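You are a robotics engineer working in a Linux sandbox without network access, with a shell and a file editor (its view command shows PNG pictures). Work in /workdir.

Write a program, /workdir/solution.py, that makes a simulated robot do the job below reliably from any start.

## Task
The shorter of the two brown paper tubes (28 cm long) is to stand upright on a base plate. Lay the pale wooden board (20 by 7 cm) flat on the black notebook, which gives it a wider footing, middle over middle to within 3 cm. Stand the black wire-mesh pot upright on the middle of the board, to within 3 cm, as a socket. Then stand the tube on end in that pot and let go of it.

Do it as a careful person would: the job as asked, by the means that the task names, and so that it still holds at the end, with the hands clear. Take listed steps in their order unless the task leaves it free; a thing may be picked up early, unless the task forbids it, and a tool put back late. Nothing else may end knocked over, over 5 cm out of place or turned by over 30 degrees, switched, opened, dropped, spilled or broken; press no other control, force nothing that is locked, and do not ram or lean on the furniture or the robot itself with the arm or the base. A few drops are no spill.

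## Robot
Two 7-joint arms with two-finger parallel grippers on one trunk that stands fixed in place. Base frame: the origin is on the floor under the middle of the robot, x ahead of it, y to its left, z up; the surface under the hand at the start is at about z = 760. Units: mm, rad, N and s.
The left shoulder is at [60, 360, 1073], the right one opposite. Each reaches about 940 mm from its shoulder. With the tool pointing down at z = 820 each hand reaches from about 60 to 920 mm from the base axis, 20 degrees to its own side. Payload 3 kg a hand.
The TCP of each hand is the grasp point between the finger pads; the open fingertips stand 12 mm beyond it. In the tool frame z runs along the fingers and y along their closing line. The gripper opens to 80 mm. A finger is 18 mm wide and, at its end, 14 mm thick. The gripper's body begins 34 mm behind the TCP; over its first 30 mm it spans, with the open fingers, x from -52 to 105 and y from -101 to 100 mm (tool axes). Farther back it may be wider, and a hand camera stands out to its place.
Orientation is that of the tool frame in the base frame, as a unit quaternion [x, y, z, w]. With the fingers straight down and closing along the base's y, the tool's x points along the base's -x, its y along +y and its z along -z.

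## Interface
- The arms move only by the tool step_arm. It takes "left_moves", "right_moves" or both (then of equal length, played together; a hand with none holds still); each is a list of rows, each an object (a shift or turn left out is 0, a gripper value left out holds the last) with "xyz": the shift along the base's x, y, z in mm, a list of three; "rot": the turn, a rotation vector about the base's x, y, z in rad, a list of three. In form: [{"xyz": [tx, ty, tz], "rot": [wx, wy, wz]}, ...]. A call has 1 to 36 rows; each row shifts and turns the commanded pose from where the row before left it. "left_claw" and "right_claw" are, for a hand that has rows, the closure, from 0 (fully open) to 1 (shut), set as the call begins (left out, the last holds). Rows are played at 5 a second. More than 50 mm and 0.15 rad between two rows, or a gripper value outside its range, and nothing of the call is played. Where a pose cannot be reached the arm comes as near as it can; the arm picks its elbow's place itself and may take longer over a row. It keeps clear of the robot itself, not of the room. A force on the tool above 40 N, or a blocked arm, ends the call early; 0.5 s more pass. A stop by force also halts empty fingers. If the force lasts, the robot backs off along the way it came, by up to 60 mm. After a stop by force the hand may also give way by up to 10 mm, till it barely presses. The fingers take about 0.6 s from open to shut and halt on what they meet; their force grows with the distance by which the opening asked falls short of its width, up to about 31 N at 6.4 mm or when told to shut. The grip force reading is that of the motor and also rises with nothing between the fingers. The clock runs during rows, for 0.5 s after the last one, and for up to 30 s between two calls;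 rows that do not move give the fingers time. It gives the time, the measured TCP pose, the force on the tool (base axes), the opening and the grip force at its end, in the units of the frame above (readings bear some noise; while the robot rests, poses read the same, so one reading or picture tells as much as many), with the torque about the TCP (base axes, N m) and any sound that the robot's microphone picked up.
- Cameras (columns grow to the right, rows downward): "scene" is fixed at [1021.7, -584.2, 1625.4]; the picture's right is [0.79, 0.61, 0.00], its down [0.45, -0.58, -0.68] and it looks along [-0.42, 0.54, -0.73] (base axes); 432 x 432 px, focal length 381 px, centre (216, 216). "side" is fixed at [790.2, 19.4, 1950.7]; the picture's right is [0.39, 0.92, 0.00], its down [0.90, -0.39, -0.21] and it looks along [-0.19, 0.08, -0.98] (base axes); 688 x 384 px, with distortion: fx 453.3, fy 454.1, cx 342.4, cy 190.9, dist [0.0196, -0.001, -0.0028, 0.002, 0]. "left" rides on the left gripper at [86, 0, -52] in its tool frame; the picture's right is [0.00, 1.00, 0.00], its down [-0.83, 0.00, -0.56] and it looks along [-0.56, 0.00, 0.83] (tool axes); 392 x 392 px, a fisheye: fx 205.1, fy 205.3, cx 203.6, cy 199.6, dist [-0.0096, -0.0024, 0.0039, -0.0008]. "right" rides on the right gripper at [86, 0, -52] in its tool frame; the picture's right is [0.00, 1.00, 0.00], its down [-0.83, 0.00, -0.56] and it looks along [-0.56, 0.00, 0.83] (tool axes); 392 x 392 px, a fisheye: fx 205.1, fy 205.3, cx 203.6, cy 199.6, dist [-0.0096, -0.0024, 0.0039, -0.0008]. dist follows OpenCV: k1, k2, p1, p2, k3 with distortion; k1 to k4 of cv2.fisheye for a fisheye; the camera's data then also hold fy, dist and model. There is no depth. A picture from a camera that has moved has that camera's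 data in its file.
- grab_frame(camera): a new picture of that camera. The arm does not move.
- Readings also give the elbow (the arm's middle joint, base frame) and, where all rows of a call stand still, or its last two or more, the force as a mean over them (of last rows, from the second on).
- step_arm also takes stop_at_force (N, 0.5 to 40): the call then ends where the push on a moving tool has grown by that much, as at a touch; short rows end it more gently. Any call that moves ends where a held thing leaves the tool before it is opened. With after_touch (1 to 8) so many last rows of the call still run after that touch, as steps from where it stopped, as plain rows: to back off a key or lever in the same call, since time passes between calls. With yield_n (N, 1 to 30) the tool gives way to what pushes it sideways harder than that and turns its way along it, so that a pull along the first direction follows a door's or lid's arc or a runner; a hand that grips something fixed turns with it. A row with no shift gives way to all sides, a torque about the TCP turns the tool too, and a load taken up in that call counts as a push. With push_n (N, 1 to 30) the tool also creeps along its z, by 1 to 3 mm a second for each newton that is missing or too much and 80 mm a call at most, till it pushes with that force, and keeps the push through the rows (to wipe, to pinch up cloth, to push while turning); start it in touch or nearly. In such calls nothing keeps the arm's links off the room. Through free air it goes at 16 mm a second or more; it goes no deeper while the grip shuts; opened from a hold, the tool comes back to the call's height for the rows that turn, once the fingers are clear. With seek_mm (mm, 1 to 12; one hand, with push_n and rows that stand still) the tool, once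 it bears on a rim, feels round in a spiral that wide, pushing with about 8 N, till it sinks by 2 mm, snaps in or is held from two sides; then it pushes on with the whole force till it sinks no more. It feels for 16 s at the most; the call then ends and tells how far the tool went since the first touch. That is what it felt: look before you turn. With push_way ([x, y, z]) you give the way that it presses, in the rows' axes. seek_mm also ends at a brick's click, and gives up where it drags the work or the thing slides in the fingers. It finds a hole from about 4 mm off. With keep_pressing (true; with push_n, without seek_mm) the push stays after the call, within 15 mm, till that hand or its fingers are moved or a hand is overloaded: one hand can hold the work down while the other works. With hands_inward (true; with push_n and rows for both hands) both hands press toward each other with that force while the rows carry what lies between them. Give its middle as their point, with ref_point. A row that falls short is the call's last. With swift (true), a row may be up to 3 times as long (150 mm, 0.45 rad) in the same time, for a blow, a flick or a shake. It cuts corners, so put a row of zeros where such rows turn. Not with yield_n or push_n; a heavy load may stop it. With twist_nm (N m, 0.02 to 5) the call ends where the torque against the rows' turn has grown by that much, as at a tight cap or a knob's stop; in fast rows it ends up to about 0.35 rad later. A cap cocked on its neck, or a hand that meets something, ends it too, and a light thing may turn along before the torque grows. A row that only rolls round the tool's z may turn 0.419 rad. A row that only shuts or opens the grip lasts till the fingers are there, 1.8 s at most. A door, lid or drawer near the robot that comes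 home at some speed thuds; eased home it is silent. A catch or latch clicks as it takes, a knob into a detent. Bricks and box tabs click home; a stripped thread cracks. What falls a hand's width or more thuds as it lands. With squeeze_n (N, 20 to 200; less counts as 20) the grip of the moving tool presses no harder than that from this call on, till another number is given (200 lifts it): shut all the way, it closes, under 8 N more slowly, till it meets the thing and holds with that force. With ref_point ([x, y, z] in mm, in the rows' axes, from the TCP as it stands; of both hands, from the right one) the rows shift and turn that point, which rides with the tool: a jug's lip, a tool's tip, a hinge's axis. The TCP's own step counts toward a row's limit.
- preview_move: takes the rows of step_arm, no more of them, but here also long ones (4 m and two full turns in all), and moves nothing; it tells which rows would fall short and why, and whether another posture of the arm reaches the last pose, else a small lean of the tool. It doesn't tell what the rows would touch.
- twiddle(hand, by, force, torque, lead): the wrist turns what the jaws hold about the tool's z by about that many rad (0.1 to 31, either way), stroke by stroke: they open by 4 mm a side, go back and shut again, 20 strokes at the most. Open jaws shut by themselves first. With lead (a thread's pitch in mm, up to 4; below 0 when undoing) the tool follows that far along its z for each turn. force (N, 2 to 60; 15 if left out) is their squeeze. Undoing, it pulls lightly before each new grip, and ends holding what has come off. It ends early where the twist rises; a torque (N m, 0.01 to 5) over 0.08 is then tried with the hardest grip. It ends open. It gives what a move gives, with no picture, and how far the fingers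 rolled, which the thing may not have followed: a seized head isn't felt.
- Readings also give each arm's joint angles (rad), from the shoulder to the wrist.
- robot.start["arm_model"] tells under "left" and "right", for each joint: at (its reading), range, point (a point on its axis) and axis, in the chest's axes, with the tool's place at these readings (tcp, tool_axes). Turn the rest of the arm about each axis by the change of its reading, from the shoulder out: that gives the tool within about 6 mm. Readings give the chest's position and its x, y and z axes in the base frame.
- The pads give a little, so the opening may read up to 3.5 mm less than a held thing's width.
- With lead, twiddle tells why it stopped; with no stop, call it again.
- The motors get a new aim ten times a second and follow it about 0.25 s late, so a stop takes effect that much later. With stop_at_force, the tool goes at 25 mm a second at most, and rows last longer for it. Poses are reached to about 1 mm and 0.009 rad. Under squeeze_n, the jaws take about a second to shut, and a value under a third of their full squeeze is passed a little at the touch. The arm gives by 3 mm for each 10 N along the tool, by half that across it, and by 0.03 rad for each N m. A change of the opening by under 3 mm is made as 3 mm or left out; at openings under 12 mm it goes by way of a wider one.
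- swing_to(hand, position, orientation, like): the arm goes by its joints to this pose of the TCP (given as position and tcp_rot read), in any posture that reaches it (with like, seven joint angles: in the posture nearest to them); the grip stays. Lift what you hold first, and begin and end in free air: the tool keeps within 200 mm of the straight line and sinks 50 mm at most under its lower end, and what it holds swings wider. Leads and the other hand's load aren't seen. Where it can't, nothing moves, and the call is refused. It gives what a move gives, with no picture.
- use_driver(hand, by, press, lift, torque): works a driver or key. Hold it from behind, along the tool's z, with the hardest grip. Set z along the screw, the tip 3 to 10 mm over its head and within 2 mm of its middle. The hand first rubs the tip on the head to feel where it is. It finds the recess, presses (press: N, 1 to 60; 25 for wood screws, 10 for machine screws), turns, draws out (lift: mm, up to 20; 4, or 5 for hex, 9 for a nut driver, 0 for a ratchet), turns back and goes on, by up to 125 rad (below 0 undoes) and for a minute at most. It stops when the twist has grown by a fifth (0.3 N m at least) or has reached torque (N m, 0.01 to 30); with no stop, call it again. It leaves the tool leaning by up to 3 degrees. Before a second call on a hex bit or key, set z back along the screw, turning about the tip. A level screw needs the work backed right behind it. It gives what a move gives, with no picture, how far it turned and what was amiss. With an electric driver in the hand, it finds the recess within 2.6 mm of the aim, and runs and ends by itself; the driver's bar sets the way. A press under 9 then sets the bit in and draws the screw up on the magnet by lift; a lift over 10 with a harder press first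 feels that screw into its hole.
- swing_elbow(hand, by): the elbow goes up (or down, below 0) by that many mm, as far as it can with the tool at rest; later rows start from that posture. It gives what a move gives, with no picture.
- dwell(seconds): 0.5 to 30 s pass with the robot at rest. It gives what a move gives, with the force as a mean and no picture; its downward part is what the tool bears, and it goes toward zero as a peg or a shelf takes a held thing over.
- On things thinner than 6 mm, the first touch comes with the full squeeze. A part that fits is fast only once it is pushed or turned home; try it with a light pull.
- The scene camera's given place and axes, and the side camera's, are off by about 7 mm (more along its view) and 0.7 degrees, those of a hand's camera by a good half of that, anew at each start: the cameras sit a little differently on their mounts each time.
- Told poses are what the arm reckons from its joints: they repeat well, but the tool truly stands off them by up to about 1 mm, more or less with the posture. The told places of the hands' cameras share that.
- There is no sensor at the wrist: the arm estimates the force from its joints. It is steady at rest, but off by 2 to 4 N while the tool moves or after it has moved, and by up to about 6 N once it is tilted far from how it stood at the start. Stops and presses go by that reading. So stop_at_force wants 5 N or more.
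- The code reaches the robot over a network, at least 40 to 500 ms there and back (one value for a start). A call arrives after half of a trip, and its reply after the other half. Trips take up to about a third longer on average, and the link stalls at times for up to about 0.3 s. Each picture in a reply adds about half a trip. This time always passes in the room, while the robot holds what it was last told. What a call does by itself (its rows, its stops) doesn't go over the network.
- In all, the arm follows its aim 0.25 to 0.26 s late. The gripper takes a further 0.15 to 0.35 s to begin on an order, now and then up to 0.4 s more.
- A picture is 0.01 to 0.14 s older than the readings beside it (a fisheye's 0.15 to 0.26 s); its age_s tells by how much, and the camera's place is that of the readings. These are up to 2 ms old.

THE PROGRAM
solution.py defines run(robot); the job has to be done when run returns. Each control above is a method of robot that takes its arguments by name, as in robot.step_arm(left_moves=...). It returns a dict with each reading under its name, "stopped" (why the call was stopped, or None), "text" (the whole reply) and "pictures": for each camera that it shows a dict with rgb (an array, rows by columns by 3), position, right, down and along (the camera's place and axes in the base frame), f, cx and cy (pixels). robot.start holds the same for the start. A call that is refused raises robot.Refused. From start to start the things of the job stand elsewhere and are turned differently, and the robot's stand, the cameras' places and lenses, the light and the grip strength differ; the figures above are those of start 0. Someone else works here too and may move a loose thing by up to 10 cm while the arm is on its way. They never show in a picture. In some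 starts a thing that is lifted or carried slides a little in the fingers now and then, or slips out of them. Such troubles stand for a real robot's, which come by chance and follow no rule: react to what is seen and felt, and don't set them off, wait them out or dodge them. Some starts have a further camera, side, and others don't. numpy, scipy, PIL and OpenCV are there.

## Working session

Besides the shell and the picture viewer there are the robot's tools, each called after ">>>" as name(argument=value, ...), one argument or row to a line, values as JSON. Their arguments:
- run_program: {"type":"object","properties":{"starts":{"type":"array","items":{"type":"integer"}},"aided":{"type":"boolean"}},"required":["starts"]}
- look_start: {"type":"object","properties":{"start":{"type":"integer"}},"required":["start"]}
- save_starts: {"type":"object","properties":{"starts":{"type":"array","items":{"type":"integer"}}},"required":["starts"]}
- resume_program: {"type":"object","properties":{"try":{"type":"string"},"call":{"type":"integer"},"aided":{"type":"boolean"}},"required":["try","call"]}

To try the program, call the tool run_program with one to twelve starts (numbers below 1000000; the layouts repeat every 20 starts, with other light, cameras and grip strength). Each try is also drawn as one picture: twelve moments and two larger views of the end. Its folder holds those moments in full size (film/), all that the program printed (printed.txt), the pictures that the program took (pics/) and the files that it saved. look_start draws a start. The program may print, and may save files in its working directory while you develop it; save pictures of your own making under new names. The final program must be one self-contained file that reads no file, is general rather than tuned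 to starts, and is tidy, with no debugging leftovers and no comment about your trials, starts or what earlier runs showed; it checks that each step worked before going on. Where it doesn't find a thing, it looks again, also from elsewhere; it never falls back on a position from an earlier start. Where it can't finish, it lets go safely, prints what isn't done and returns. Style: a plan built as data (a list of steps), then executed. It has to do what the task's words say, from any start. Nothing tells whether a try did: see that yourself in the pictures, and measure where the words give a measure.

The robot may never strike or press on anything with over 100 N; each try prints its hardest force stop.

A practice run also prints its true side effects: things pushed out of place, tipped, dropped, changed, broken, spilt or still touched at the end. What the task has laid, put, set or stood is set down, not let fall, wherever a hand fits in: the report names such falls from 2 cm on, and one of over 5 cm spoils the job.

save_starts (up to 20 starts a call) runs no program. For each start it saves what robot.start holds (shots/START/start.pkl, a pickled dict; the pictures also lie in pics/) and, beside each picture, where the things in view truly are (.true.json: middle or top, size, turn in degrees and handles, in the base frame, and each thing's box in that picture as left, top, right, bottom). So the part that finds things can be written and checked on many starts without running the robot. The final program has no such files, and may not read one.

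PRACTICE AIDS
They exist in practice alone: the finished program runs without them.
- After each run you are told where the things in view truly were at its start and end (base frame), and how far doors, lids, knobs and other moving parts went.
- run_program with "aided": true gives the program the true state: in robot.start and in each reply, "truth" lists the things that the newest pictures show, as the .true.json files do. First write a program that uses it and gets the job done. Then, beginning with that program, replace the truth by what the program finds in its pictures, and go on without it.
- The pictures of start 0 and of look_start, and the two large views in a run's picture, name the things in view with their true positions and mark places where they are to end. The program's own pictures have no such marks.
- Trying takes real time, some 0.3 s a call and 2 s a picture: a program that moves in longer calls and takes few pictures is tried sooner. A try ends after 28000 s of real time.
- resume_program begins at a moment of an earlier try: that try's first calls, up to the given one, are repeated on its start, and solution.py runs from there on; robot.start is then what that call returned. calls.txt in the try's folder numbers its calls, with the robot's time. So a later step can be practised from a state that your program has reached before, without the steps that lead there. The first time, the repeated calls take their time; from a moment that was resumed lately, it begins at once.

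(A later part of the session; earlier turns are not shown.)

```bash
cd /workdir && cat src/g_job.py; cat runs/023_start67/res.txt | head -80
```

```text
# ---------------------------------------------------------------- doing it

CARRY_LEVEL = TABLE_Z + 72  # a load's lowest point passes this high, over what lies about
TOUCH_FORCE = 6
ROUNDS = 16
OTHER_VIEWS = np.array([    # for looking again: the left tool's x, y, z, inward twist and pitch
    (480, 260, 1090, 0.7, -0.7),
    (640, 190, 1150, 0, 0),
    (600, 560, 1080, 0, 0),
    (720, 300, 1110, 0, -0.4),
])


def other_views():
    """Poses of the left and right tools for looking again, a little different each time."""
    for x, y, z, inward, pitch in OTHER_VIEWS + RANDOM.uniform(-1, 1, OTHER_VIEWS.shape) * [25, 25, 0, 0.15, 0.1]:
        yield [tool_pose([x, side * y, z, np.pi - side * inward, 0, pitch]) for side in (1, -1)]


class Job:
    def __init__(self, robot):
        readings = dict(robot.start)
        self.hands = [Hand(robot, readings, "left", 1), Hand(robot, readings, "right", -1)]
        self.scene = Scene(self.hands)
        self.set_down = set()   # the things that a hand has set down on their bases
        self.blocked = []       # tool poses on the way to which the hand met something
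        self.busy = None        # the hand that is among the things, with its step

    def other(self, hand):
        return self.hands[hand is self.hands[0]]

    def look(self):
        return [hand.picture() for hand in self.hands]

    def steps_left(self):
        """The steps from the first one that does not hold."""
        for index, step in enumerate(PLAN):
            if step.thing not in self.set_down or not self.scene.in_place(step):
                return PLAN[index:]
        return []

    def next_step(self):
        """The first step that is left, unless the thing of a later one has to be put out of its way."""
        first, *later = self.steps_left()
        for step in reversed(later):
            if len(self.scene.poses) == len(THINGS) and self.scene.covers_notebook(step.thing):
                return aside(step)
        return first

    # ---- choosing ways

    def empty_way(self, hand, target):
        """The way for an empty hand that comes least near to anything, and whether it is clear."""
        other = self.other(hand)
        points, options = np.vstack([self.scene.obstacles(), other.points(other.pose)]), []
        for height in (0, 1000, 1150):
            way = [shifted(pose, max(height - pose[2, 3], 0) * Z) for pose in (hand.pose, target)] + [target]
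            hits = collides(path_through([hand.pose, *way]), hand_boxes(FULL_OPENING), points, 10).sum()
            options.append((hits, height, way))
        hits, _, way = min(options, key=lambda option: option[:2])
        return way, hits == 0

    def loaded_way(self, hand, step, start, load_pose, rest):
        """The lowest clear way that lifts the load and brings it over its resting place, if any."""
        def raised(pose, level):
            return shifted(pose, max(level - step.thing.bottom(pose @ load_pose), 0) * Z)

        base_top = self.scene.poses[step.base][2, 3] + step.base.half[2] if step.base else TABLE_Z
        over = raised(rest, max(CARRY_LEVEL, base_top + 36))
        points = self.scene.obstacles(step.thing)
        ending = path_through([over, shifted(rest, 7 * Z), drawn_back(rest, HIGH_HOVER)])
        if collides(ending, hand_boxes(step.opening), points).any() or hand.stretch(ending).max() > 712:
            return None
        back = (start - over)[:3, 3] * [1, 1, 0]
        for rise, pull in grid([0, 25, 50, 80, 120, 160], [0, 60, 120]):
            lifted = raised(start, CARRY_LEVEL + rise)
            inward = pull * toward(heading(hand.shoulder - over[:3, 3]))
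            turned = raised(shifted(over, back * 110 / max(length(back), 110) + inward), CARRY_LEVEL + rise)
            middle = tool_place(lifted)
            middle[[0, 1, 3]] = (middle + tool_place(turned))[[0, 1, 3]] / 2
            way = [lifted, shifted(tool_pose(middle), inward / 2), turned, over]
            path = path_through(way)
            if (hand.stretch(path).max() < 712 and step.thing.bottom(path @ load_pose).min() > CARRY_LEVEL - 5
                    and not collides(path, hand_boxes(step.opening), points, 8).any()
                    and not collides(path, [(load_pose, step.thing.half)], points, step.thing.half.max() / 6).any()):
                return way
        return None

    def rest_costs(self, hand, step, start, load_pose):
        rests = self.scene.goals(step) @ np.linalg.inv(load_pose)
        return rests, step.turns[1] + hand.strain(rests) + 0.6 * abs(tool_place(rests)[:, 3] - tool_place(start)[3])

    def choose_rest(self, hand, step, start, load_pose, lead_in=()):
        """A way for the load and the tool's pose at its resting place, both within reach, if any."""
        rests, costs = self.rest_costs(hand, step, start, load_pose)
        for index in np.argsort(costs)[:min(5, np.isfinite(costs).sum())]:
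            rest = rests[index]
            way = self.loaded_way(hand, step, start, load_pose, rest)
            if way and hand.reaches([*lead_in, *way, rest, drawn_back(rest, HIGH_HOVER)]):
                return way, rest
        return None

    def choose_hold(self, step):
        """The easiest hand and hold with which the whole step can be done, and the way of that hand."""
        options = []
        for hand in self.hands:
            grasps = self.scene.poses[step.thing] @ step.holds[0]
            costs = hand.strain(grasps) + step.holds[1]
            for pose in self.blocked:
                costs += 20 * (abs(grasps - pose) * [100, 100, 100, 1] < 20).all((1, 2))
            for hold, grasp, cost in zip(step.holds[0], grasps, costs):
                if np.isfinite(cost):
                    cost += self.rest_costs(hand, step, grasp, step.thing.seat(hold))[1].min()
                    options.append((cost, hand, hold, grasp))
        tries = 0
        for cost, hand, hold, grasp in sorted(options, key=lambda option: option[0]):
            if tries == 16 or np.isinf(cost):
                break
            descent = path_through([drawn_back(grasp, HIGH_HOVER), drawn_back(grasp, 1.5)])
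            if collides(descent, hand_boxes(step.opening), self.scene.obstacles(step.thing)).any():
                continue
            tries += 1
            approach, clear = self.empty_way(hand, descent[0])
            if clear and hand.reaches([*approach, grasp]):
                carry = self.choose_rest(hand, step, grasp, step.thing.seat(hold), [*approach, grasp])
                if carry:
                    return hand, hold, approach, [grasp, *carry[0], carry[1], drawn_back(carry[1], HIGH_HOVER)]
        raise Setback(f"neither hand has a free way to take and place the {step.thing.name}")

    # ---- moving and looking

    def park(self):
        for hand in sorted(self.hands, key=lambda hand: hand.pose[2, 3]):
            with suppress(Setback):
                hand.move(self.empty_way(hand, hand.park_pose)[0], opening=FULL_OPENING)

    def look_from(self, poses):
        for hand, pose in zip(self.hands, poses):
            way, clear = self.empty_way(hand, pose)
            if length(pose[:3, 3] - hand.pose[:3, 3]) > 10 and clear and hand.reaches(way):
                hand.move(way)
        return self.look()

    def survey(self):
        """Seek what is missing, from elsewhere too while in doubt; then see that the rest is still there."""
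        known, parked = list(self.scene.poses), [hand.park_pose for hand in self.hands]
        sought = {thing: FOUND for thing in THINGS if thing not in known}
        for poses in [parked, *other_views()]:
            if sought:
                pictures = self.look_from(poses)
                sought = {thing: self.scene.discover(thing, pictures, least) for thing, least in sought.items()}
                sought = {thing: score for thing, score in sought.items() if score < PLAIN}
        if known:
            pictures = self.look_from(parked)
            for thing in known:
                self.scene.find(thing, pictures)
        self.scene.homes = {**self.scene.poses, **self.scene.homes}

    def post_watcher(self, watcher, target, route):
        """Bring the free hand's camera to where it sees the target, clear of the other hand's route."""
        path = path_through(route, 40, 0.3)
        for distance, bearing in grid([310, 390, 470], watcher.side * np.radians([145, 125, 160, 105])):
            pose = tool_pose([0, 0, 0, bearing, 0, -0.8])
            eye = np.r_[target[:2], 1020] + distance * toward(bearing)
            pose = shifted(pose, eye - pose[:3, :3] @ CAMERA_IN_TOOL)
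            way, clear = self.empty_way(watcher, pose)
            if clear and not collides(path, hand_boxes(FULL_OPENING)[-3:], watcher.points(pose), 25).any():
                if watcher.reaches(way):
                    watcher.move(way)
                    return

    # ---- one step

    def take(self, hand, step, hold):
        """Close in on the thing until two looks agree on where it is, then grip it."""
        thing, planned = step.thing, self.scene.poses[step.thing]
        for hover in (HIGH_HOVER, LOW_HOVER, LOW_HOVER, LOW_HOVER):
            before = self.scene.poses[thing]
            hand.move([drawn_back(before @ hold, hover)], pace=20)
            if not self.scene.find(thing, [hand.picture()]) or thing.apart(planned, self.scene.poses[thing]) > 25:
                raise Setback(f"the {thing.name} is not where it was seen before")
            if hover == LOW_HOVER and thing.apart(before, self.scene.poses[thing]) < 5:
                break
        else:
            raise Setback(f"the {thing.name} does not keep still")
        grasp = self.scene.poses[thing] @ hold
        hand.move([drawn_back(grasp, LOW_HOVER - 10), grasp], pace=5, stop_at_force=TOUCH_FORCE + 2)
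        if length(hand.pose[:3, 3] - grasp[:3, 3]) > 5:
            self.blocked.append(grasp)
            raise Setback(f"the hand met something on its way down to the {thing.name}")
        self.set_down.discard(thing)
        del self.scene.poses[thing]
        hand.set_fingers(0, squeeze_n=step.squeeze)
        if not step.held_opening[0] < hand.opening < step.held_opening[1]:
            hand.set_fingers(step.opening)
            raise Setback(f"the fingers got no hold on the {thing.name}")
        hand.load, hand.load_pose = thing, thing.seat(hold)

    def watch_load(self, hand, step):
        """See how the load sits in the fingers, and that its base is still there."""
        watching = self.other(hand).picture()
        if self.scene.find(step.base, [watching]):
            self.scene.steady(watching, step.base)
        self.scene.find_load(hand, [watching] if step.thing is TUBE else [watching, hand.picture()])
        if step.base and self.next_step() is not step:
            raise Setback(f"the {step.base.name} is no longer in its place")

    def bring_over(self, hand, step):
        """Carry the load, with a look short of its place, until it is seen right over it; give the pose at rest."""
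        for attempt in range(8):
            carry = self.choose_rest(hand, step, hand.pose, hand.load_pose)
            if not carry:
                raise Setback(f"there is no free way to set the {step.thing.name} down")
            way, rest = carry
            level = shifted(rest, (hand.pose[2, 3] - rest[2, 3]) * Z)
            if attempt > 0 and step.thing.apart(hand.pose @ hand.load_pose, level @ hand.load_pose) < 4:
                return rest
            hand.move(way if attempt > 0 else way[:-1], pace=20)
            self.watch_load(hand, step)
        raise Setback(f"the {step.thing.name} does not stay lined up")

    def put(self, hand, step):
        """Lower the load until it is felt to stand where it should, and only then let go."""
        for _ in range(3):
            rest = self.bring_over(hand, step)
            height = hand.pose[2, 3] - rest[2, 3]
            down = [shifted(rest, (height - 5) * Z), shifted(rest, 12 * Z)]
            touched = (hand.move(down, pace=5, stop_at_force=TOUCH_FORCE)
                       or hand.move([shifted(rest, -15 * Z)], pace=2, stop_at_force=TOUCH_FORCE))
            if touched and hand.pose[2, 3] - rest[2, 3] < 15:
                self.scene.poses[step.thing], self.scene.seen_from[step.thing] = rest @ hand.load_pose, np.inf
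                hand.load = None
                hand.set_fingers(step.opening)
                if step.wipe:
                    hand.move([shifted(drawn_back(hand.pose, step.wipe / 5), -step.wipe * Z)], pace=4)
                return
            hand.move([shifted(hand.pose, height * Z)], pace=15)
            self.watch_load(hand, step)
        raise Setback(f"the {step.thing.name} does not come to rest at the right height")

    def carry_out(self, step):
        print(f"Next: {step.words}.")
        if step.thing not in self.scene.poses:
            raise Setback(f"the {step.thing.name} is not to be seen")
        hand, hold, approach, route = self.choose_hold(step)
        self.post_watcher(self.other(hand), self.scene.goals(step)[0, :3, 3], [*approach, *route])
        self.busy = hand, step
        hand.move(approach, opening=step.opening)
        self.take(hand, step, hold)
        self.put(hand, step)
        self.withdraw()
        if step.base:
            self.set_down.add(step.thing)
            self.check(step)

    def check(self, step):
        if not self.scene.find(step.thing, self.look()):
            self.scene.poses.pop(step.thing, None)
        if not self.scene.in_place(step):
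            raise Setback(f"the {step.thing.name} is not seen in its place")

    def withdraw(self):
        """Draw the busy hand back; whatever it still holds is set down first."""
        if self.busy is None:
            return
        (hand, step), self.busy = self.busy, None
        with suppress(Setback):
            if hand.load:
                self.put(hand, aside(step))
        with suppress(Setback):
            if hand.load:
                drop = hand.load.bottom(hand.pose @ hand.load_pose) - TABLE_Z + 10
                hand.move([shifted(hand.pose, -drop * Z)], pace=4, stop_at_force=TOUCH_FORCE)
        with suppress(Setback):
            if hand.load:
                hand.load = None
                hand.set_fingers(step.opening)
            hand.move([drawn_back(hand.pose, 120)], pace=15)


def aside(step):
    return replace(step, words=f"put the {step.thing.name} aside", base=None, wipe=step.wipe / 5)


def run(robot):
    job = Job(robot)
    job.park()
    for hand in job.hands:
        hand.calibrate_camera()
    for _ in range(ROUNDS):
        try:
            job.survey()
            if job.steps_left():
                job.carry_out(job.next_step())
        except Setback as setback:
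            print(f"Setback: {setback}.")
        finally:
            job.withdraw()
            job.park()
        if not job.steps_left():
            print("Done.")
            return
    for step in job.steps_left():
        print(f"Not done: {step.words}.")
   2.9 #1   mv l 11 [650, 340, 1080] [180, 14, 0] op80.0/0 F [-1, 1, 0] 
   6.4 #2   mv r 14 [649, -341, 1080] [180, -14, 0] op80.0/0 F [0, 1, -2] 
   6.4 #3 calib left [3.3, -2.2, -2.5] [0.79]
   6.4 #4 calib right [2.0, -1.0, -2.7] [0.89]
   6.4 #6 disc notebook [2, 3] 0.83 [0.83, 0.83, 0.83] [633, 65, 766] yaw -0 lean 0.0 err [-2.6, -0.0, 0.5]
   6.4 #6 disc board [2, 3] 0.84 [0.84, 0.84, 0.85] [594, -237, 766] yaw 90 lean 0.0 err [-1.4, -3.1, 0.0]
   6.4 #6 disc pot [2, 3] 0.73 [0.73, 0.73, 0.74] [680, 506, 809] yaw 0 lean 0.0 err [-0.1, -1.1, 0.0]
   6.4 #6 disc tube [2, 3] 0.62 [0.61, 0.62, 0.6] [591, -197, 800] yaw 90 lean 90.0 err [-149.3, -386.7, 12.0]
  26.7 #8   mv l 14 [467, 249, 1090] [144, 0, -43] op80.0/0 F [2, 2, 0] 
  30.4 #10   mv r 14 [468, -248, 1089] [216, 0, -43] op80.0/0 F [0, 1, -2] 
  30.4 #12 disc tube [4, 5] 0.62 [0.62, 0.62, 0.65] [739, 186, 788] yaw 180 lean 90.0 err [-1.4, -3.9, 0.0]
  38.2 #14   mv l 13 [664, 186, 1150] [175, 0, 1] op80.0/0 F [1, 2, 0] 
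  41.7 #16   mv r 13 [663, -185, 1150] [185, 0, 2] op80.0/0 F [1, 0, -2] 
  41.7 #18 disc tube [6, 7] 0.66 [0.67, 0.66, 0.67] [738, 188, 788] yaw 180 lean 90.0 err [-1.8, -1.7, 0.0]
  41.7 #18 STEP lay the board flat on the middle of the notebook
  41.7 #20   preview: right hand would fall short: row 15 (row 15: the arm would meet the other arm; short by 23.0 mm and 0.0 rad; no clear posture reaches the last pose from here; it does with the tool turned by [0.192, 0
  41.7 #21   preview: right hand would fall short: row 15 (row 15: the arm would meet the other arm; short by 22.0 mm and 0.0 rad; no clear posture reaches the last pose from here; it does with the tool turned by [-0.227, 
  41.7 #22   preview: right hand would fall short: row 17 (row 17: the arm would meet the other arm; short by 23.0 mm and 0.0 rad; no clear posture reaches the last pose from here; it does with the tool turned by [0.14, 0.
  41.7 #23   preview: right hand would fall short: row 15 (row 15: the arm would meet the other arm; short by 20.0 mm and 0.0 rad; no clear posture reaches the last pose from here; it does with the tool turned by [0.227, -
  41.7 #24   preview: right hand would fall short: row 13 (row 13: the arm would meet the other arm; short by 22.0 mm and 0.0 rad; no clear posture reaches the last pose from here; it does with the tool turned by [-0.14, -
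  41.7 #26   preview: right hand would fall short: row 16 (row 16: the arm would meet the other arm; short by 22.0 mm and 0.0 rad; no clear posture reaches the last pose from here; it does with the tool turned by [0.192, 0
  41.7 #27   preview: right hand would fall short: row 18 (row 18: the arm would meet the other arm; short by 22.0 mm and 0.0 rad; no clear posture reaches the last pose from here; it does with the tool turned by [-0.227, 
  41.7 #28   preview: right hand would fall short: row 16 (row 16: the arm would meet the other arm; short by 23.0 mm and 0.0 rad; no clear posture reaches the last pose from here; it does with the tool turned by [0.14, 0.
  41.7 #29   preview: right hand would fall short: row 20 (row 20: the arm would meet the other arm; short by 20.0 mm and 0.0 rad; no clear posture reaches the last pose from here; it does with the tool turned by [-0.14, -
  41.7 #30   preview: right hand would fall short: row 24 (row 24: the arm would meet the other arm; short by 20.0 mm and 0.0 rad; no clear posture reaches the last pose from here; it does with the tool turned by [0.227, -
  54.2 #34   mv l 18 [578, 270, 1046] [105, 0, -46] op80.0/0 F [1, 2, 0] 
  58.8 #35   mv r 18 [594, -267, 914] [271, 0, 0] op74.0/0 F [-2, 1, -1] 
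  59.9 #36   mv r 2 [594, -267, 914] [271, 0, 0] op74.0/0 F [0, 2, 0] 
  59.9 #37 find board [8] True [0.89, 0.91] [596, -235, 766] yaw 90 lean 0.0 err [0.8, -0.9, 0.0]
  62.5 #38   mv r 6 [596, -265, 829] [270, 0, 0] op74.0/0 F [0, 2, -1] 
  62.5 #39 find board [9] True [0.87, 0.87] [595, -235, 766] yaw 90 lean 0.0 err [0.5, -1.1, 0.0]
  66.4 #40   mv r 13 [595, -265, 775] [270, 0, -1] op74.0/0 F [-2, 0, -1] 
  68.6 #41   mv r 5 [595, -265, 775] [270, 0, -1] op59.6/23 F [-1, 1, -2] 
  73.8 #43   mv r 21 [602, -44, 846] [180, 0, 0] op59.6/23 F [-1, 0, -1]  board[633, -44, 836]y0t1
  73.8 #44 find notebook [10] True [0.75, 0.86] [632, 69, 766] yaw 1 lean 0.0 err [-4.5, 4.2, 0.5]
  73.8 #45 load board [10, 11] [0.75, 0.75] prior 0.74 kept [632, -44, 837] yaw -0 lean 0.3 err [-1.3, -0.2, 1.4]
  78.3 #47   mv r 10 [602, 68, 847] [181, 0, 0] op59.6/23 F [0, 1, -3]  board[632, 69, 837]y1t1
  78.3 #48 find notebook [12] True [0.67, 0.72] [631, 65, 766] yaw -2 lean 0.0 err [-4.8, 0.4, 0.5]
  78.3 #49 load board [12, 13] [0.87, 0.87] prior 0.85 kept [632, 68, 838] yaw 1 lean 0.2 err [-0.5, 0.4, 1.3]
  81.9 #51   mv r 5 [602, 66, 846] [179, 0, 0] op59.6/23 F [0, 0, -4]  board[632, 66, 837]y-1t1
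  81.9 #52 find notebook [14] True [0.71, 0.72] [632, 66, 766] yaw -1 lean 0.0 err [-3.9, 0.8, 0.5]
  81.9 #53 load board [14, 15] [0.86, 0.86] prior 0.82 NEW 2.9 [632, 66, 836] yaw -1 lean 1.0 err [-0.2, -0.2, -0.5]
  86.8 #55   mv r 12 [602, 66, 800] [179, 0, -1] op59.6/23 F [-2, 1, -2]  board[633, 66, 791]y-1t0
  89.3 #56   mv r 15 [602, 66, 788] [179, 0, -1] op59.6/23 F [-1, 0, 0] stopped in row 9 (right hand): TOUCH board[633, 66, 779]y-1t0
  91.4 #57   mv r 5 [601, 66, 788] [179, 0, -1] op73.6/0 F [-1, 0, 0] 
  94.2 #58   mv r 10 [600, 66, 908] [179, 0, -1] op73.6/0 F [-1, 0, -1] 
  94.2 #60 find board [16, 17] True [0.86, 0.86] [631, 65, 779] yaw -1 lean 0.0 err [-2.3, -1.4, 0.0]
 100.0 #61   mv r 18 [650, -340, 1080] [180, -14, 0] op79.6/0 F [-2, 1, -2] 
 104.5 #62   mv l 19 [650, 340, 1080] [180, 14, 0] op80.0/0 F [3, 2, 0] 
 104.5 #64 find notebook [18, 19] True [0.68, 0.72] [634, 65, 766] yaw -0 lean 0.0 err [-2.1, -0.1, 0.5]
 104.5 #64 find pot [18, 19] True [0.72, 0.74] [680, 507, 809] yaw 0 lean 0.0 err [-0.2, -0.4, 0.0]
 104.5 #64 find tube [18, 19] True [0.62, 0.62] [739, 186, 788] yaw -180 lean 90.0 err [-1.1, -3.5, 0.0]
 104.5 #64 find board [18, 19] True [0.81, 0.82] [631, 65, 779] yaw -1 lean 0.0 err [-2.3, -1.4, 0.0]
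 104.5 #64 STEP stand the pot upright on the middle of the board
 111.6 #68   mv r 15 [392, -104, 1045] [215, 0, -46] op79.6/0 F [0, 1, -3] 
 114.5 #69   mv l 9 [671, 469, 984] [167, 0, 0] op38.4/0 F [2, 1, 1] 
 115.6 #70   mv l 2 [671, 469, 984] [167, 0, 0] op38.4/0 F [2, 1, 1] 
 115.6 #71 find pot [20] True [0.83, 0.83] [679, 507, 809] yaw 0 lean 0.0 err [-0.7, -0.1, 0.0]
 118.3 #72   mv l 6 [671, 469, 899] [167, 0, 0] op38.4/0 F [2, 2, -1]  pot[644, 560, 809]y-58t0
 118.3 #73 find pot [21] True [0.13, 0.32, 0.86, 0.86, 0.86] [644, 562, 809] yaw 0 lean 0.0 err [14.2, -18.8, 0.0]
 118.3 #73 SETBACK the pot is not where it was seen before
 122.6 #74   mv l 10 [671, 470, 1019] [167, 0, 0] op38.4/0 F [1, 1, -1] 
 125.6 #75   mv l 8 [650, 339, 1079] [180, 14, 0] op79.6/0 F [0, 1, -1] 
 129.3 #76   mv r 15 [649, -339, 1080] [180, -14, 0] op79.6/0 F [-2, 1, -2] 
 129.3 #78 find notebook [22, 23] True [0.65, 0.68] [634, 65, 766] yaw -0 lean 0.0 err [-1.7, -0.1, 0.5]
 129.3 #78 find pot [22, 23] True [0.6, 0.6] [630, 581, 809] yaw 0 lean 0.0 err [0.2, 0.3, 0.0]
 129.3 #78 find tube [22, 23] True [0.6, 0.63] [739, 186, 788] yaw -180 lean 90.0 err [-1.2, -4.3, 0.0]
 129.3 #78 find board [22, 23] True [0.79, 0.83] [631, 65, 779] yaw -1 lean 0.0 err [-2.3, -1.4, 0.0]
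 129.3 #78 STEP stand the pot upright on the middle of the board
 136.3 #82   mv r 16 [509, -109, 1045] [235, 0, -46] op79.6/0 F [0, 1, -3] 
 139.6 #83   mv l 13 [627, 619, 984] [185, 0, 0] op38.0/0 F [1, 2, -1] 
 140.7 #84   mv l 2 [626, 620, 984] [185, 0, 0] op38.0/0 F [1, 2, -1] 
 140.7 #85 find pot [24] True [0.81, 0.82] [630, 580, 809] yaw 0 lean 0.0 err [-0.2, -0.8, 0.0]
 143.4 #86   mv l 6 [627, 619, 898] [185, 0, 0] op38.0/0 F [0, 0, 1] 
 143.4 #87 find pot [25] True [0.85, 0.85] [630, 581, 809] yaw 0 lean 0.0 err [0.4, -0.1, 0.0]
 147.5 #88   mv l 13 [627, 619, 844] [185, 0, 0] op38.0/0 F [2, 0, 2] 
 149.8 #89   mv l 5 [627, 619, 845] [185, 0, 0] op5.0/23 F [2, 0, 2] 
 156.2 #91   mv l 27 [630, 212, 916] [179, 0, 0] op5.0/23 F [1, 4, -1]  pot[629, 174, 880]y-65t1
 156.2 #92 find board [26] True [0.83, 0.87] [631, 65, 779] yaw -1 lean 0.0 err [-2.3, -1.4, 0.0]
 156.2 #93 load pot [26, 27] [0.73, 0.73] prior 0.70 NEW 2.2 [631, 173, 881] yaw -1 lean 0.9 err [2.0, -0.8, 0.7]
```

```bash
cd /workdir && sed -n 81,200p runs/023_start67/res.txt | cut -c1-170; cat dev/show.py; cat dev/brief.sh; cat dev/wrap.py
```

```text
 160.9 #95   mv l 10 [631, 103, 916] [179, 0, -1] op5.0/23 F [1, 1, -2]  pot[630, 65, 881]y-65t0
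 160.9 #96 find board [28] True [0.85, 0.88] [631, 65, 779] yaw -1 lean 0.0 err [-2.3, -1.4, 0.0]
 160.9 #97 load pot [28, 29] [0.8, 0.81] prior 0.79 kept [632, 64, 881] yaw -179 lean 0.2 err [2.3, -1.5, 0.1]
 165.7 #99   mv l 10 [629, 104, 882] [179, 0, -1] op5.0/23 F [0, 2, -2]  pot[628, 66, 846]y-65t0
 168.1 #100   mv l 15 [629, 104, 869] [179, 0, 0] op5.0/23 F [0, 3, 0] stopped in row 9 (left hand): TOUCH pot[628, 66, 834]y-65t0
 170.4 #101   mv l 5 [629, 104, 869] [179, 0, 0] op38.0/0 F [0, 3, 0] 
 173.2 #102   mv l 10 [628, 103, 989] [179, 0, 0] op38.0/0 F [1, 0, 0] 
 173.2 #104 find pot [30, 31] True [0.67, 0.66] [628, 65, 834] yaw -171 lean 0.0 err [0.3, -0.8, 0.0]
 178.1 #105   mv l 12 [649, 340, 1080] [180, 14, 0] op79.6/0 F [2, 2, 0] 
 182.0 #106   mv r 16 [649, -341, 1080] [180, -14, 0] op79.6/0 F [-1, 1, -2] 
 182.0 #108 find notebook [32, 33] True [0.69, 0.71] [633, 64, 766] yaw -1 lean 0.0 err [-2.6, -0.6, 0.5]
 182.0 #108 find tube [32, 33] True [0.69, 0.7] [738, 186, 788] yaw -179 lean 90.0 err [-1.6, -4.1, 0.0]
 182.0 #108 find board [32, 33] True [0.81, 0.8] [631, 65, 779] yaw -1 lean 0.0 err [-2.3, -0.4, 0.0]
 182.0 #108 find pot [32, 33] True [0.65, 0.64] [628, 65, 834] yaw -171 lean 0.0 err [0.3, -0.8, 0.0]
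 182.0 #108 STEP stand the tube on end in the pot
 188.8 #112   mv r 15 [454, -56, 1046] [215, 0, -46] op79.6/0 F [0, 0, -1] 
 191.7 #113   mv l 11 [716, 185, 932] [181, 0, 0] op79.6/0 F [0, 2, 0] 
 192.8 #114   mv l 2 [716, 186, 932] [181, 0, 0] op79.6/0 F [0, 2, 1] 
 192.8 #115 find tube [34] True [0.72, 0.74] [739, 190, 788] yaw 179 lean 90.0 err [-0.7, 0.1, 0.0]
 195.4 #116   mv l 6 [718, 190, 848] [180, 0, 0] op79.6/0 F [0, 1, 1] 
 195.4 #117 find tube [35] True [0.71, 0.83, 0.74] [742, 189, 793] yaw 180 lean 89.1 err [2.0, -0.5, 4.7]
 197.2 #118   mv l 2 [721, 190, 852] [180, 0, 1] op79.6/0 F [0, 2, 0] 
 197.2 #119 find tube [36] True [0.83, 0.83] [742, 190, 793] yaw 180 lean 89.1 err [1.8, -0.3, 4.7]
 200.9 #120   mv l 12 [720, 190, 797] [180, 0, 1] op79.6/0 F [0, 1, 0] 
 204.0 #121   mv l 5 [720, 190, 797] [180, 0, 1] op45.8/16 F [0, 1, 0] 
 211.0 #123   mv l 30 [589, 211, 1082] [257, 0, 90] op45.8/16 F [2, 1, -2]  roll[587, 203, 1061]y-58t89
 211.0 #124 find pot [37] True [0.8, 0.83] [628, 65, 834] yaw -171 lean 0.0 err [0.3, -0.8, 0.0]
 211.0 #124 load tube [37] [0.65, 0.65] prior 0.60 NEW 5.5 [588, 207, 1058] yaw 65 lean 1.3 err [0.9, 4.0, -3.3]
 215.1 #126   mv l 10 [629, 69, 1085] [258, 0, 89] op45.8/16 F [1, 1, -1]  roll[627, 60, 1057]y-102t88
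 215.1 #127 find pot [38] True [0.78, 0.8] [628, 65, 834] yaw -171 lean 0.0 err [0.3, -0.8, 0.0]
 215.1 #127 load tube [38] [0.7, 0.7] prior 0.44 NEW 9.3 [627, 61, 1057] yaw -104 lean 1.6 err [0.3, 1.4, -0.4]
 218.0 #129   mv l 5 [628, 74, 1089] [269, 0, 90] op45.8/16 F [2, 1, -2]  roll[628, 64, 1061]y-93t89
 218.0 #130 find pot [39] True [0.79, 0.81] [628, 65, 834] yaw -171 lean 0.0 err [0.3, -0.8, 0.0]
 218.0 #130 load tube [39] [0.69, 0.7] prior 0.68 kept [628, 66, 1061] yaw -114 lean 0.3 err [0.2, 1.6, -0.2]
 225.2 #132   mv l 26 [628, 74, 969] [269, 0, 90] op45.8/16 F [1, 0, -2]  roll[628, 63, 941]y-55t90
 227.7 #133   mv l 15 [628, 74, 958] [269, 0, 90] op45.8/16 F [1, 1, -2] stopped in row 9 (left hand): TOUCH roll[628, 63, 931]y-57t90
 229.8 #134   mv l 5 [628, 74, 958] [269, 0, 90] op80.0/0 F [2, 1, -3]  roll[626, 64, 930]y-145t90
 232.2 #135   mv l 8 [629, 79, 934] [269, 0, 90] op80.0/0 F [3, 0, -3] 
 234.9 #136   mv l 10 [631, 199, 933] [269, 0, 90] op80.0/0 F [0, 1, -2] 
 234.9 #138 find tube [40, 41] True [0.65, 0.69] [628, 63, 930] yaw -91 lean 0.0 err [2.0, -1.0, -0.5]
 242.1 #139   mv l 26 [650, 339, 1081] [180, 15, 0] op80.0/0 F [0, 0, -2] 
 245.8 #140   mv r 15 [650, -341, 1080] [180, -14, 0] op79.6/0 F [0, 2, -2] 
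 245.8 #140 END cpu 41
import sys, pickle, numpy as np, cv2
sys.path.insert(0,'/workdir/dev')
from sol import *
TH={t.name:t for t in THINGS}
def draw(pic, thing, pose, col, img, k):
    eyes=to_local(pose,pic.eye)[None]
    for cue,pts,tan in thing.strokes(eyes):
        pts=np.broadcast_to(pts,(1,)+pts.shape[-2:])[0]
        seen=(to_world(pose,pts)-pic.eye)@pic.axes.T
        u,v=pic.pixels(seen)
        for a,b in zip(u,v):
            if abs(a)<2000 and abs(b)<2000: cv2.circle(img,(int(a*k+k/2),int(b*k+k/2)),2 if tan is not None else 1,col,-1)
def picture(pics,i,st):
    cam,d,truth,rd=pics[i]
    R=Rotation.from_quat(rd[cam+'_tcp_rot']).as_matrix()
    return Picture(d,R@st['hands'][cam=='right'][0])
if __name__=='__main__':
    pics,finds=pickle.load(open(sys.argv[1]+'/log2.pkl','rb'))
    out=[];k=2
    for i in map(int,sys.argv[2:]):
        img=cv2.resize(pics[i][1]['rgb'],None,fx=k,fy=k,interpolation=cv2.INTER_CUBIC)
        for kind,name,ids,st,pose in finds:
            if i in ids and pose is not None:
                draw(picture(pics,i,st),TH[name],pose,dict(notebook=(0,255,0),board=(255,0,0),pot=(0,255,255),tube=(0,0,255))[name],img,k)
        cv2.putText(img,'%d %s'%(i,pics[i][0]),(5,20),0,0.7,(255,0,255),2)
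        out.append(img)
    n=2 if len(out)<=4 else 3
    while len(out)%n and len(out)>1: out.append(0*out[0])
    im=np.vstack([np.hstack(out[i:i+n]) for i in range(0,len(out),n)])
    if n==3: im=cv2.resize(im,None,fx=0.7,fy=0.7,interpolation=cv2.INTER_AREA)
    cv2.imwrite('/tmp/show.png',im[...,::-1])
#!/bin/bash
# brief.sh dir : loads, setbacks and their lead-up
for d in "$@"; do echo "== $d"; grep -E -B${B:-2} "SETBACK|CRASH|preview" $d/res.txt | cut -c1-200; grep -E " load " $d/res.txt | cut -c1-150; done


# ================================================================ DEV WRAPPER
import pickle, time, traceback
_NM = {NOTEBOOK: 'notebook', BOARD: 'scrap board', POT: 'pen pot', TUBE: 'short kraft paper roll'}
class _Log:
    out = None; truth = {}; t = 0; calls = 0; pics = []; finds = []; rd = {}
def _say(*a): print('%6.1f #%d' % (_Log.t, _Log.calls), *a, file=_Log.out, flush=True)
def _r(v, n=0): return np.round(np.asarray(v, float), n).tolist() if n else np.rint(v).astype(int).tolist()
class _Proxy:
    def __init__(s, robot):
        s.r = robot; s.start = robot.start; s.Refused = robot.Refused; s.note(robot.start)
    def note(s, r):
        for t in r.get('truth', []):
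            if t['name'] in _NM.values():
                o = _Log.truth.get(t['name']); _Log.truth[t['name']] = t
        if 'left_position' in r: _Log.t = r['time']; _Log.rd = {k: v for k, v in r.items() if k not in ('pictures', 'text', 'truth', 'arm_model')}
        return r
    def step_arm(s, **kw):
        old = dict(_Log.truth); r = s.note(s.r.step_arm(**kw)); _Log.calls += 1; h = 'left' if 'left_moves' in kw else 'right'
        T = pose_at(r[h + '_position'], Rotation.from_quat(r[h + '_tcp_rot']).as_matrix()); pl = tool_place(T)
        ch = [f"{n.split()[-1]}{_r(t['centre'])}y{t['yaw']:.0f}t{t['tilt']}" for n, t in _Log.truth.items() if n in old and (length(np.subtract(t['centre'], old[n]['centre'])) > 1.5 or abs(t['tilt'] - old[n]['tilt']) > 1)]
        _say('  mv', h[0], len(kw[h + '_moves']), _r(pl[:3]), _r(np.degrees(pl[3:])), 'op%.1f/%.0f' % (r[h + '_opening'], r[h + '_finger_force']), 'F', _r(r[h + '_contact_force']), (r['stopped'] or '').replace('the force on the tool changed by as much as was asked', 'TOUCH').split('; the commanded')[0][-70:], *ch)
        return r
    def preview_move(s, **kw):
        r = s.r.preview_move(**kw); _Log.calls += 1
        if 'fall short' in r['text']: _say('  preview:', r['text'][:200].replace('\n', ' '))
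        return r
    def grab_frame(s, camera):
        r = s.note(s.r.grab_frame(camera=camera)); _Log.calls += 1
        r['pictures'][camera]['id'] = len(_Log.pics); _Log.pics.append((camera, r['pictures'][camera], dict(_Log.truth), _Log.rd)); return r
def _err(thing, pose):
    t = _Log.truth.get(_NM[thing])
    if t is None or pose is None: return ''
    return 'err %s' % _r(pose[:3, 3] - t['centre'], 1)
def _desc(thing, pose):
    if pose is None: return 'None'
    ax = pose[:3, 2] if thing.is_round else pose[:3, 0]
    return '%s yaw %.0f lean %.1f' % (_r(pose[:3, 3]), np.degrees(heading(ax)), np.degrees(np.arccos(min(1, abs(pose[2, 2])))))
def _state(scene): return dict(poses={t.name: p for t, p in scene.poses.items()}, seen={t.name: v for t, v in scene.seen_from.items()}, hands=[(h.camera_shift.copy(), h.load and h.load.name, h.load_pose) for h in scene.hands])
_fits = []
_fit0 = fit
def fit(*a):
    r = _fit0(*a); _fits.append(r[1]); return r
_find0, _load0, _cal0, _carry0, _run0 = Scene.find, Scene.find_load, Hand.calibrate_camera, Job.carry_out, run
def _find(self, thing, pictures):
    if thing is None: return False
    _fits.clear(); st = _state(self); r = _find0(self, thing, pictures); ids = [p.data['id'] for p in pictures]
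    _Log.finds.append(('find', thing.name, ids, st, self.poses.get(thing)))
    _say('find', thing.name, ids, r, _r(_fits, 2), _desc(thing, self.poses.get(thing)), _err(thing, self.poses.get(thing))); return r
_disc0 = Scene.discover
def _disc(self, thing, pictures, least):
    _fits.clear(); st = _state(self); r = _disc0(self, thing, pictures, least); ids = [p.data['id'] for p in pictures]
    _Log.finds.append(('disc', thing.name, ids, st, self.poses.get(thing)))
    _say('disc', thing.name, ids, '%.2f' % r, _r(_fits, 2), _desc(thing, self.poses.get(thing)), _err(thing, self.poses.get(thing))); return r
Scene.discover = _disc
def _load(self, hand, pictures):
    _fits.clear(); st = _state(self); old = hand.load_pose; _load0(self, hand, pictures); ids = [p.data['id'] for p in pictures]
    _Log.finds.append(('load', hand.load.name, ids, st, hand.pose @ hand.load_pose))
    _say('load', hand.load.name, ids, _r(_fits, 2), 'prior %.2f' % match(hand.load.strokes, pictures, (hand.pose @ old)[None])[0], 'kept' if old is hand.load_pose else 'NEW %.1f' % hand.load.apart(old, hand.load_pose), _desc(hand.load, hand.pose @ hand.load_pose), _err(hand.load, hand.pose @ hand.load_pose))
def _cal(self):
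    _fits.clear(); _cal0(self); _say('calib', self.name, _r(self.camera_shift, 1), _r(_fits, 2))
def _carry(self, step):
    _say('STEP', step.words)
    try: _carry0(self, step)
    except Setback as e: _say('SETBACK', e); raise
Scene.find, Scene.find_load, Hand.calibrate_camera, Job.carry_out = _find, _load, _cal, _carry
def run(robot):
    _Log.out = open('res.txt', 'w'); t0 = time.process_time()
    global ROUNDS, print
    ROUNDS = 9; _p = print; print = lambda *a, **k: _p(*a, **k) if k or not a[0].startswith('Next') else None
    try: _run0(_Proxy(robot))
    except Exception: _say('CRASH', traceback.format_exc()); raise
    finally:
        _say('END cpu %.0f' % (time.process_time() - t0)); pickle.dump((_Log.pics, _Log.finds), open('log2.pkl', 'wb'))
```

```bash
cd /workdir && grep -h " disc " runs/02[0-3]_*/res.txt runs/01[89]_*/res.txt | awk '{print $4,$7,$(NF-2),$(NF-1),$NF}' | tr -d '[],' | awk '{e=sqrt($3*$3+$4*$4); if (e>20) print "FALSE",$1,$2,e; else if ($2<0.68) print "true",$1,$2,e}' | sort | head -80
```

```text
FALSE tube 0.54 343.693
FALSE tube 0.54 343.693
FALSE tube 0.54 343.693
FALSE tube 0.54 343.693
FALSE tube 0.54 343.693
FALSE tube 0.54 355.255
FALSE tube 0.54 355.255
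FALSE tube 0.54 355.255
FALSE tube 0.54 355.255
FALSE tube 0.54 355.255
FALSE tube 0.55 341.82
FALSE tube 0.55 341.82
FALSE tube 0.55 341.82
FALSE tube 0.55 341.82
FALSE tube 0.55 341.82
FALSE tube 0.55 342.626
FALSE tube 0.55 342.626
FALSE tube 0.55 342.626
FALSE tube 0.55 342.626
FALSE tube 0.55 342.626
FALSE tube 0.55 453.07
FALSE tube 0.55 453.07
FALSE tube 0.55 453.07
FALSE tube 0.55 453.07
FALSE tube 0.55 453.07
FALSE tube 0.56 350.239
FALSE tube 0.56 350.239
FALSE tube 0.56 350.239
FALSE tube 0.56 350.239
FALSE tube 0.56 350.239
FALSE tube 0.56 350.292
FALSE tube 0.56 350.292
FALSE tube 0.56 350.292
FALSE tube 0.56 350.292
FALSE tube 0.56 350.292
FALSE tube 0.57 349.496
FALSE tube 0.57 349.496
FALSE tube 0.57 349.496
FALSE tube 0.57 349.496
FALSE tube 0.57 349.496
FALSE tube 0.62 414.521
true board 0.64 2.11896
true board 0.64 3.04138
true board 0.67 1
true board 0.67 1.70294
true notebook 0.59 1.61245
true notebook 0.63 9.04268
true pot 0.52 0.537401
true pot 0.52 0.544518
true pot 0.52 0.558659
true pot 0.52 0.558659
true pot 0.52 0.559017
true pot 0.52 0.565685
true pot 0.52 0.565862
true pot 0.52 0.5728
true pot 0.52 0.5728
true pot 0.52 0.5728
true pot 0.52 0.5728
true pot 0.52 0.5728
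true pot 0.52 0.573149
true pot 0.52 0.579828
true pot 0.52 0.58
true pot 0.52 0.586941
true pot 0.52 0.586941
true pot 0.52 0.586941
true pot 0.52 0.594138
true pot 0.52 0.601082
true pot 0.52 0.601082
true pot 0.52 0.601082
true pot 0.52 0.601415
true pot 0.52 0.608276
true pot 0.52 0.608276
true pot 0.52 0.622415
true pot 0.52 0.622415
true pot 0.52 0.629365
true pot 0.52 0.629365
true pot 0.52 0.636553
true pot 0.52 0.636553
true pot 0.52 0.643506
true pot 0.52 0.643506
```

```bash
cd /workdir && OMP_NUM_THREADS=1 python3 dev/show.py runs/023_start67 2 3 4 5
```

```text
(no output)
```

View /tmp/show.png

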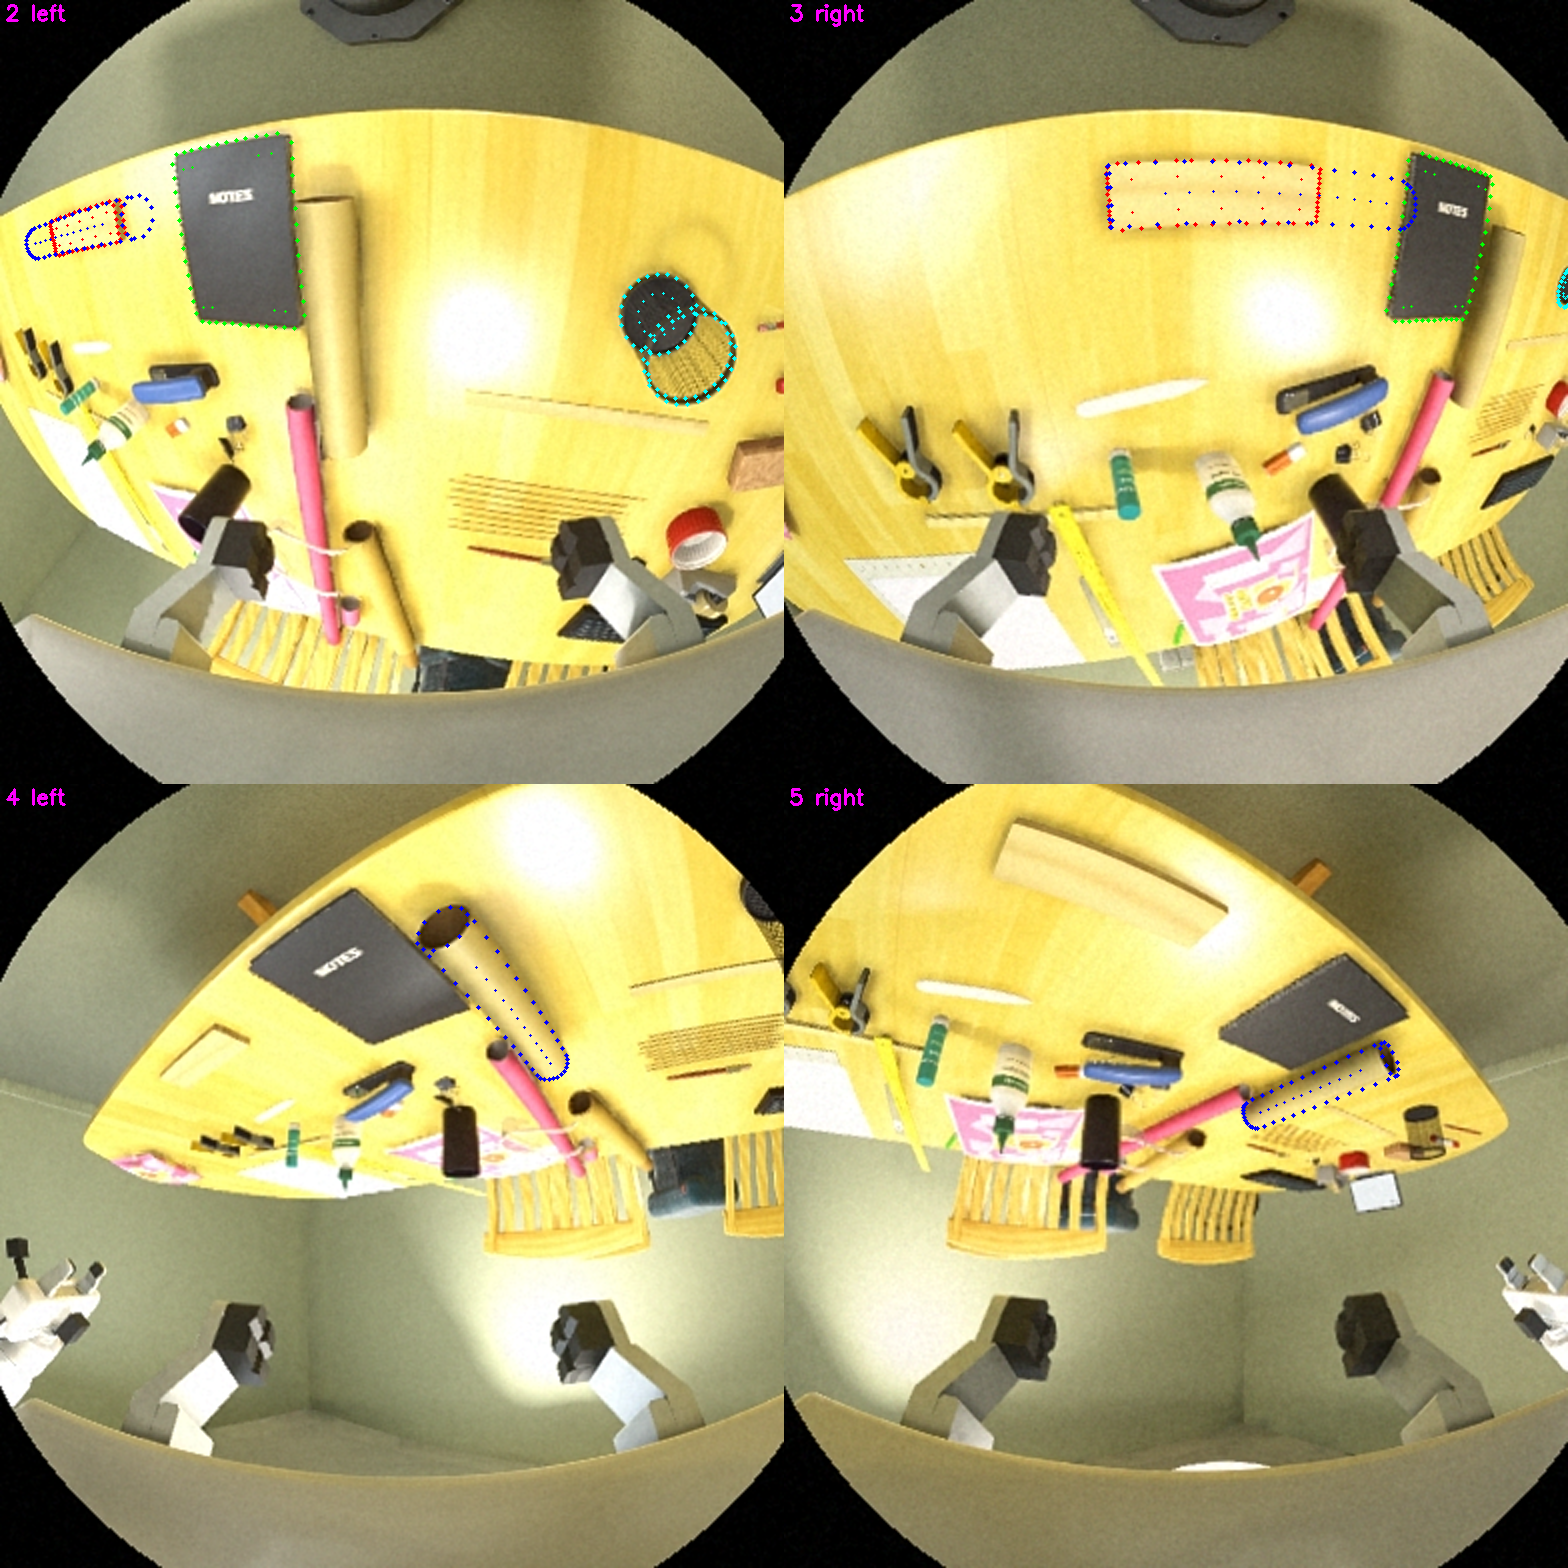

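```bash
cd /workdir && cat dev/refind.py; cat dev/ed.py; ls runs | wc -l; ls runs/*/log2.pkl | wc -l; du -sh runs
```

```text
"""re-run logged finds with the current code: refind.py run [indices]"""
import sys, pickle, time, numpy as np
sys.path.insert(0,'/workdir/dev')
from sol import *
import sol
TH={t.name:t for t in THINGS}
NM = {'notebook': 'notebook', 'board': 'scrap board', 'pot': 'pen pot', 'tube': 'short kraft paper roll'}
def setup(pics, rec):
    kind,name,ids,st,pose=rec
    rd=dict(pics[ids[-1]][3])
    hands=[Hand(None,rd,'left',1),Hand(None,rd,'right',-1)]
    for h,(cs,ld,lp) in zip(hands,st['hands']):
        h.camera_shift=cs; h.load=TH.get(ld); h.load_pose=lp
    sc=Scene(hands); sc.poses={TH[k]:v for k,v in st['poses'].items()}; sc.seen_from={TH[k]:v for k,v in st['seen'].items()}
    P=[]
    for i in ids:
        h=hands[pics[i][0]=='right']; P.append(Picture(pics[i][1],h.pose[:3,:3]@h.camera_shift))
    return sc,hands,P,pics[ids[-1]][2].get(NM[name])
fits=[]
f0=sol.fit
def fit(*a):
    r=f0(*a); fits.append(r[1]); return r
sol.fit=fit
if __name__=='__main__':
    pics,finds=pickle.load(open(sys.argv[1]+'/log2.pkl','rb'))
    for k in map(int,sys.argv[2:]):
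        rec=finds[k]; sc,hands,P,tr=setup(pics,rec); th=TH[rec[1]]; fits.clear(); t0=time.time()
        if rec[0]!='load': r=sc.find(th,P) if th in sc.poses and rec[0]=='find' else sc.discover(th,P,FOUND); p=sc.poses.get(th)
        else:
            h=[h for h in hands if h.load][0]; r=sc.find_load(h,P); p=h.pose@h.load_pose
        print(k,rec[0],rec[1],rec[2],r,np.round(fits,2),None if p is None else (np.round(p[:3,3]),np.round(p[:3,3]-tr['centre'],1)),'%.1fs'%(time.time()-t0))
def sub(f,a,b):
    f='/workdir/src/'+[x for x in __import__('os').listdir('/workdir/src') if x.startswith(f+'_')][0] if len(f)==1 else f
    s=open(f).read(); assert s.count(a)==1,(f,a,s.count(a)); open(f,'w').write(s.replace(a,b))
def between(f,a,b,new):
    f='/workdir/src/'+[x for x in __import__('os').listdir('/workdir/src') if x.startswith(f+'_')][0] if len(f)==1 else f
    s=open(f).read(); assert s.count(a)==1,(f,a,s.count(a)); i=s.index(a); j=s.index(b,i+1) if b else len(s); open(f,'w').write(s[:i]+new+s[j:])
64
47
2.1G	runs
```

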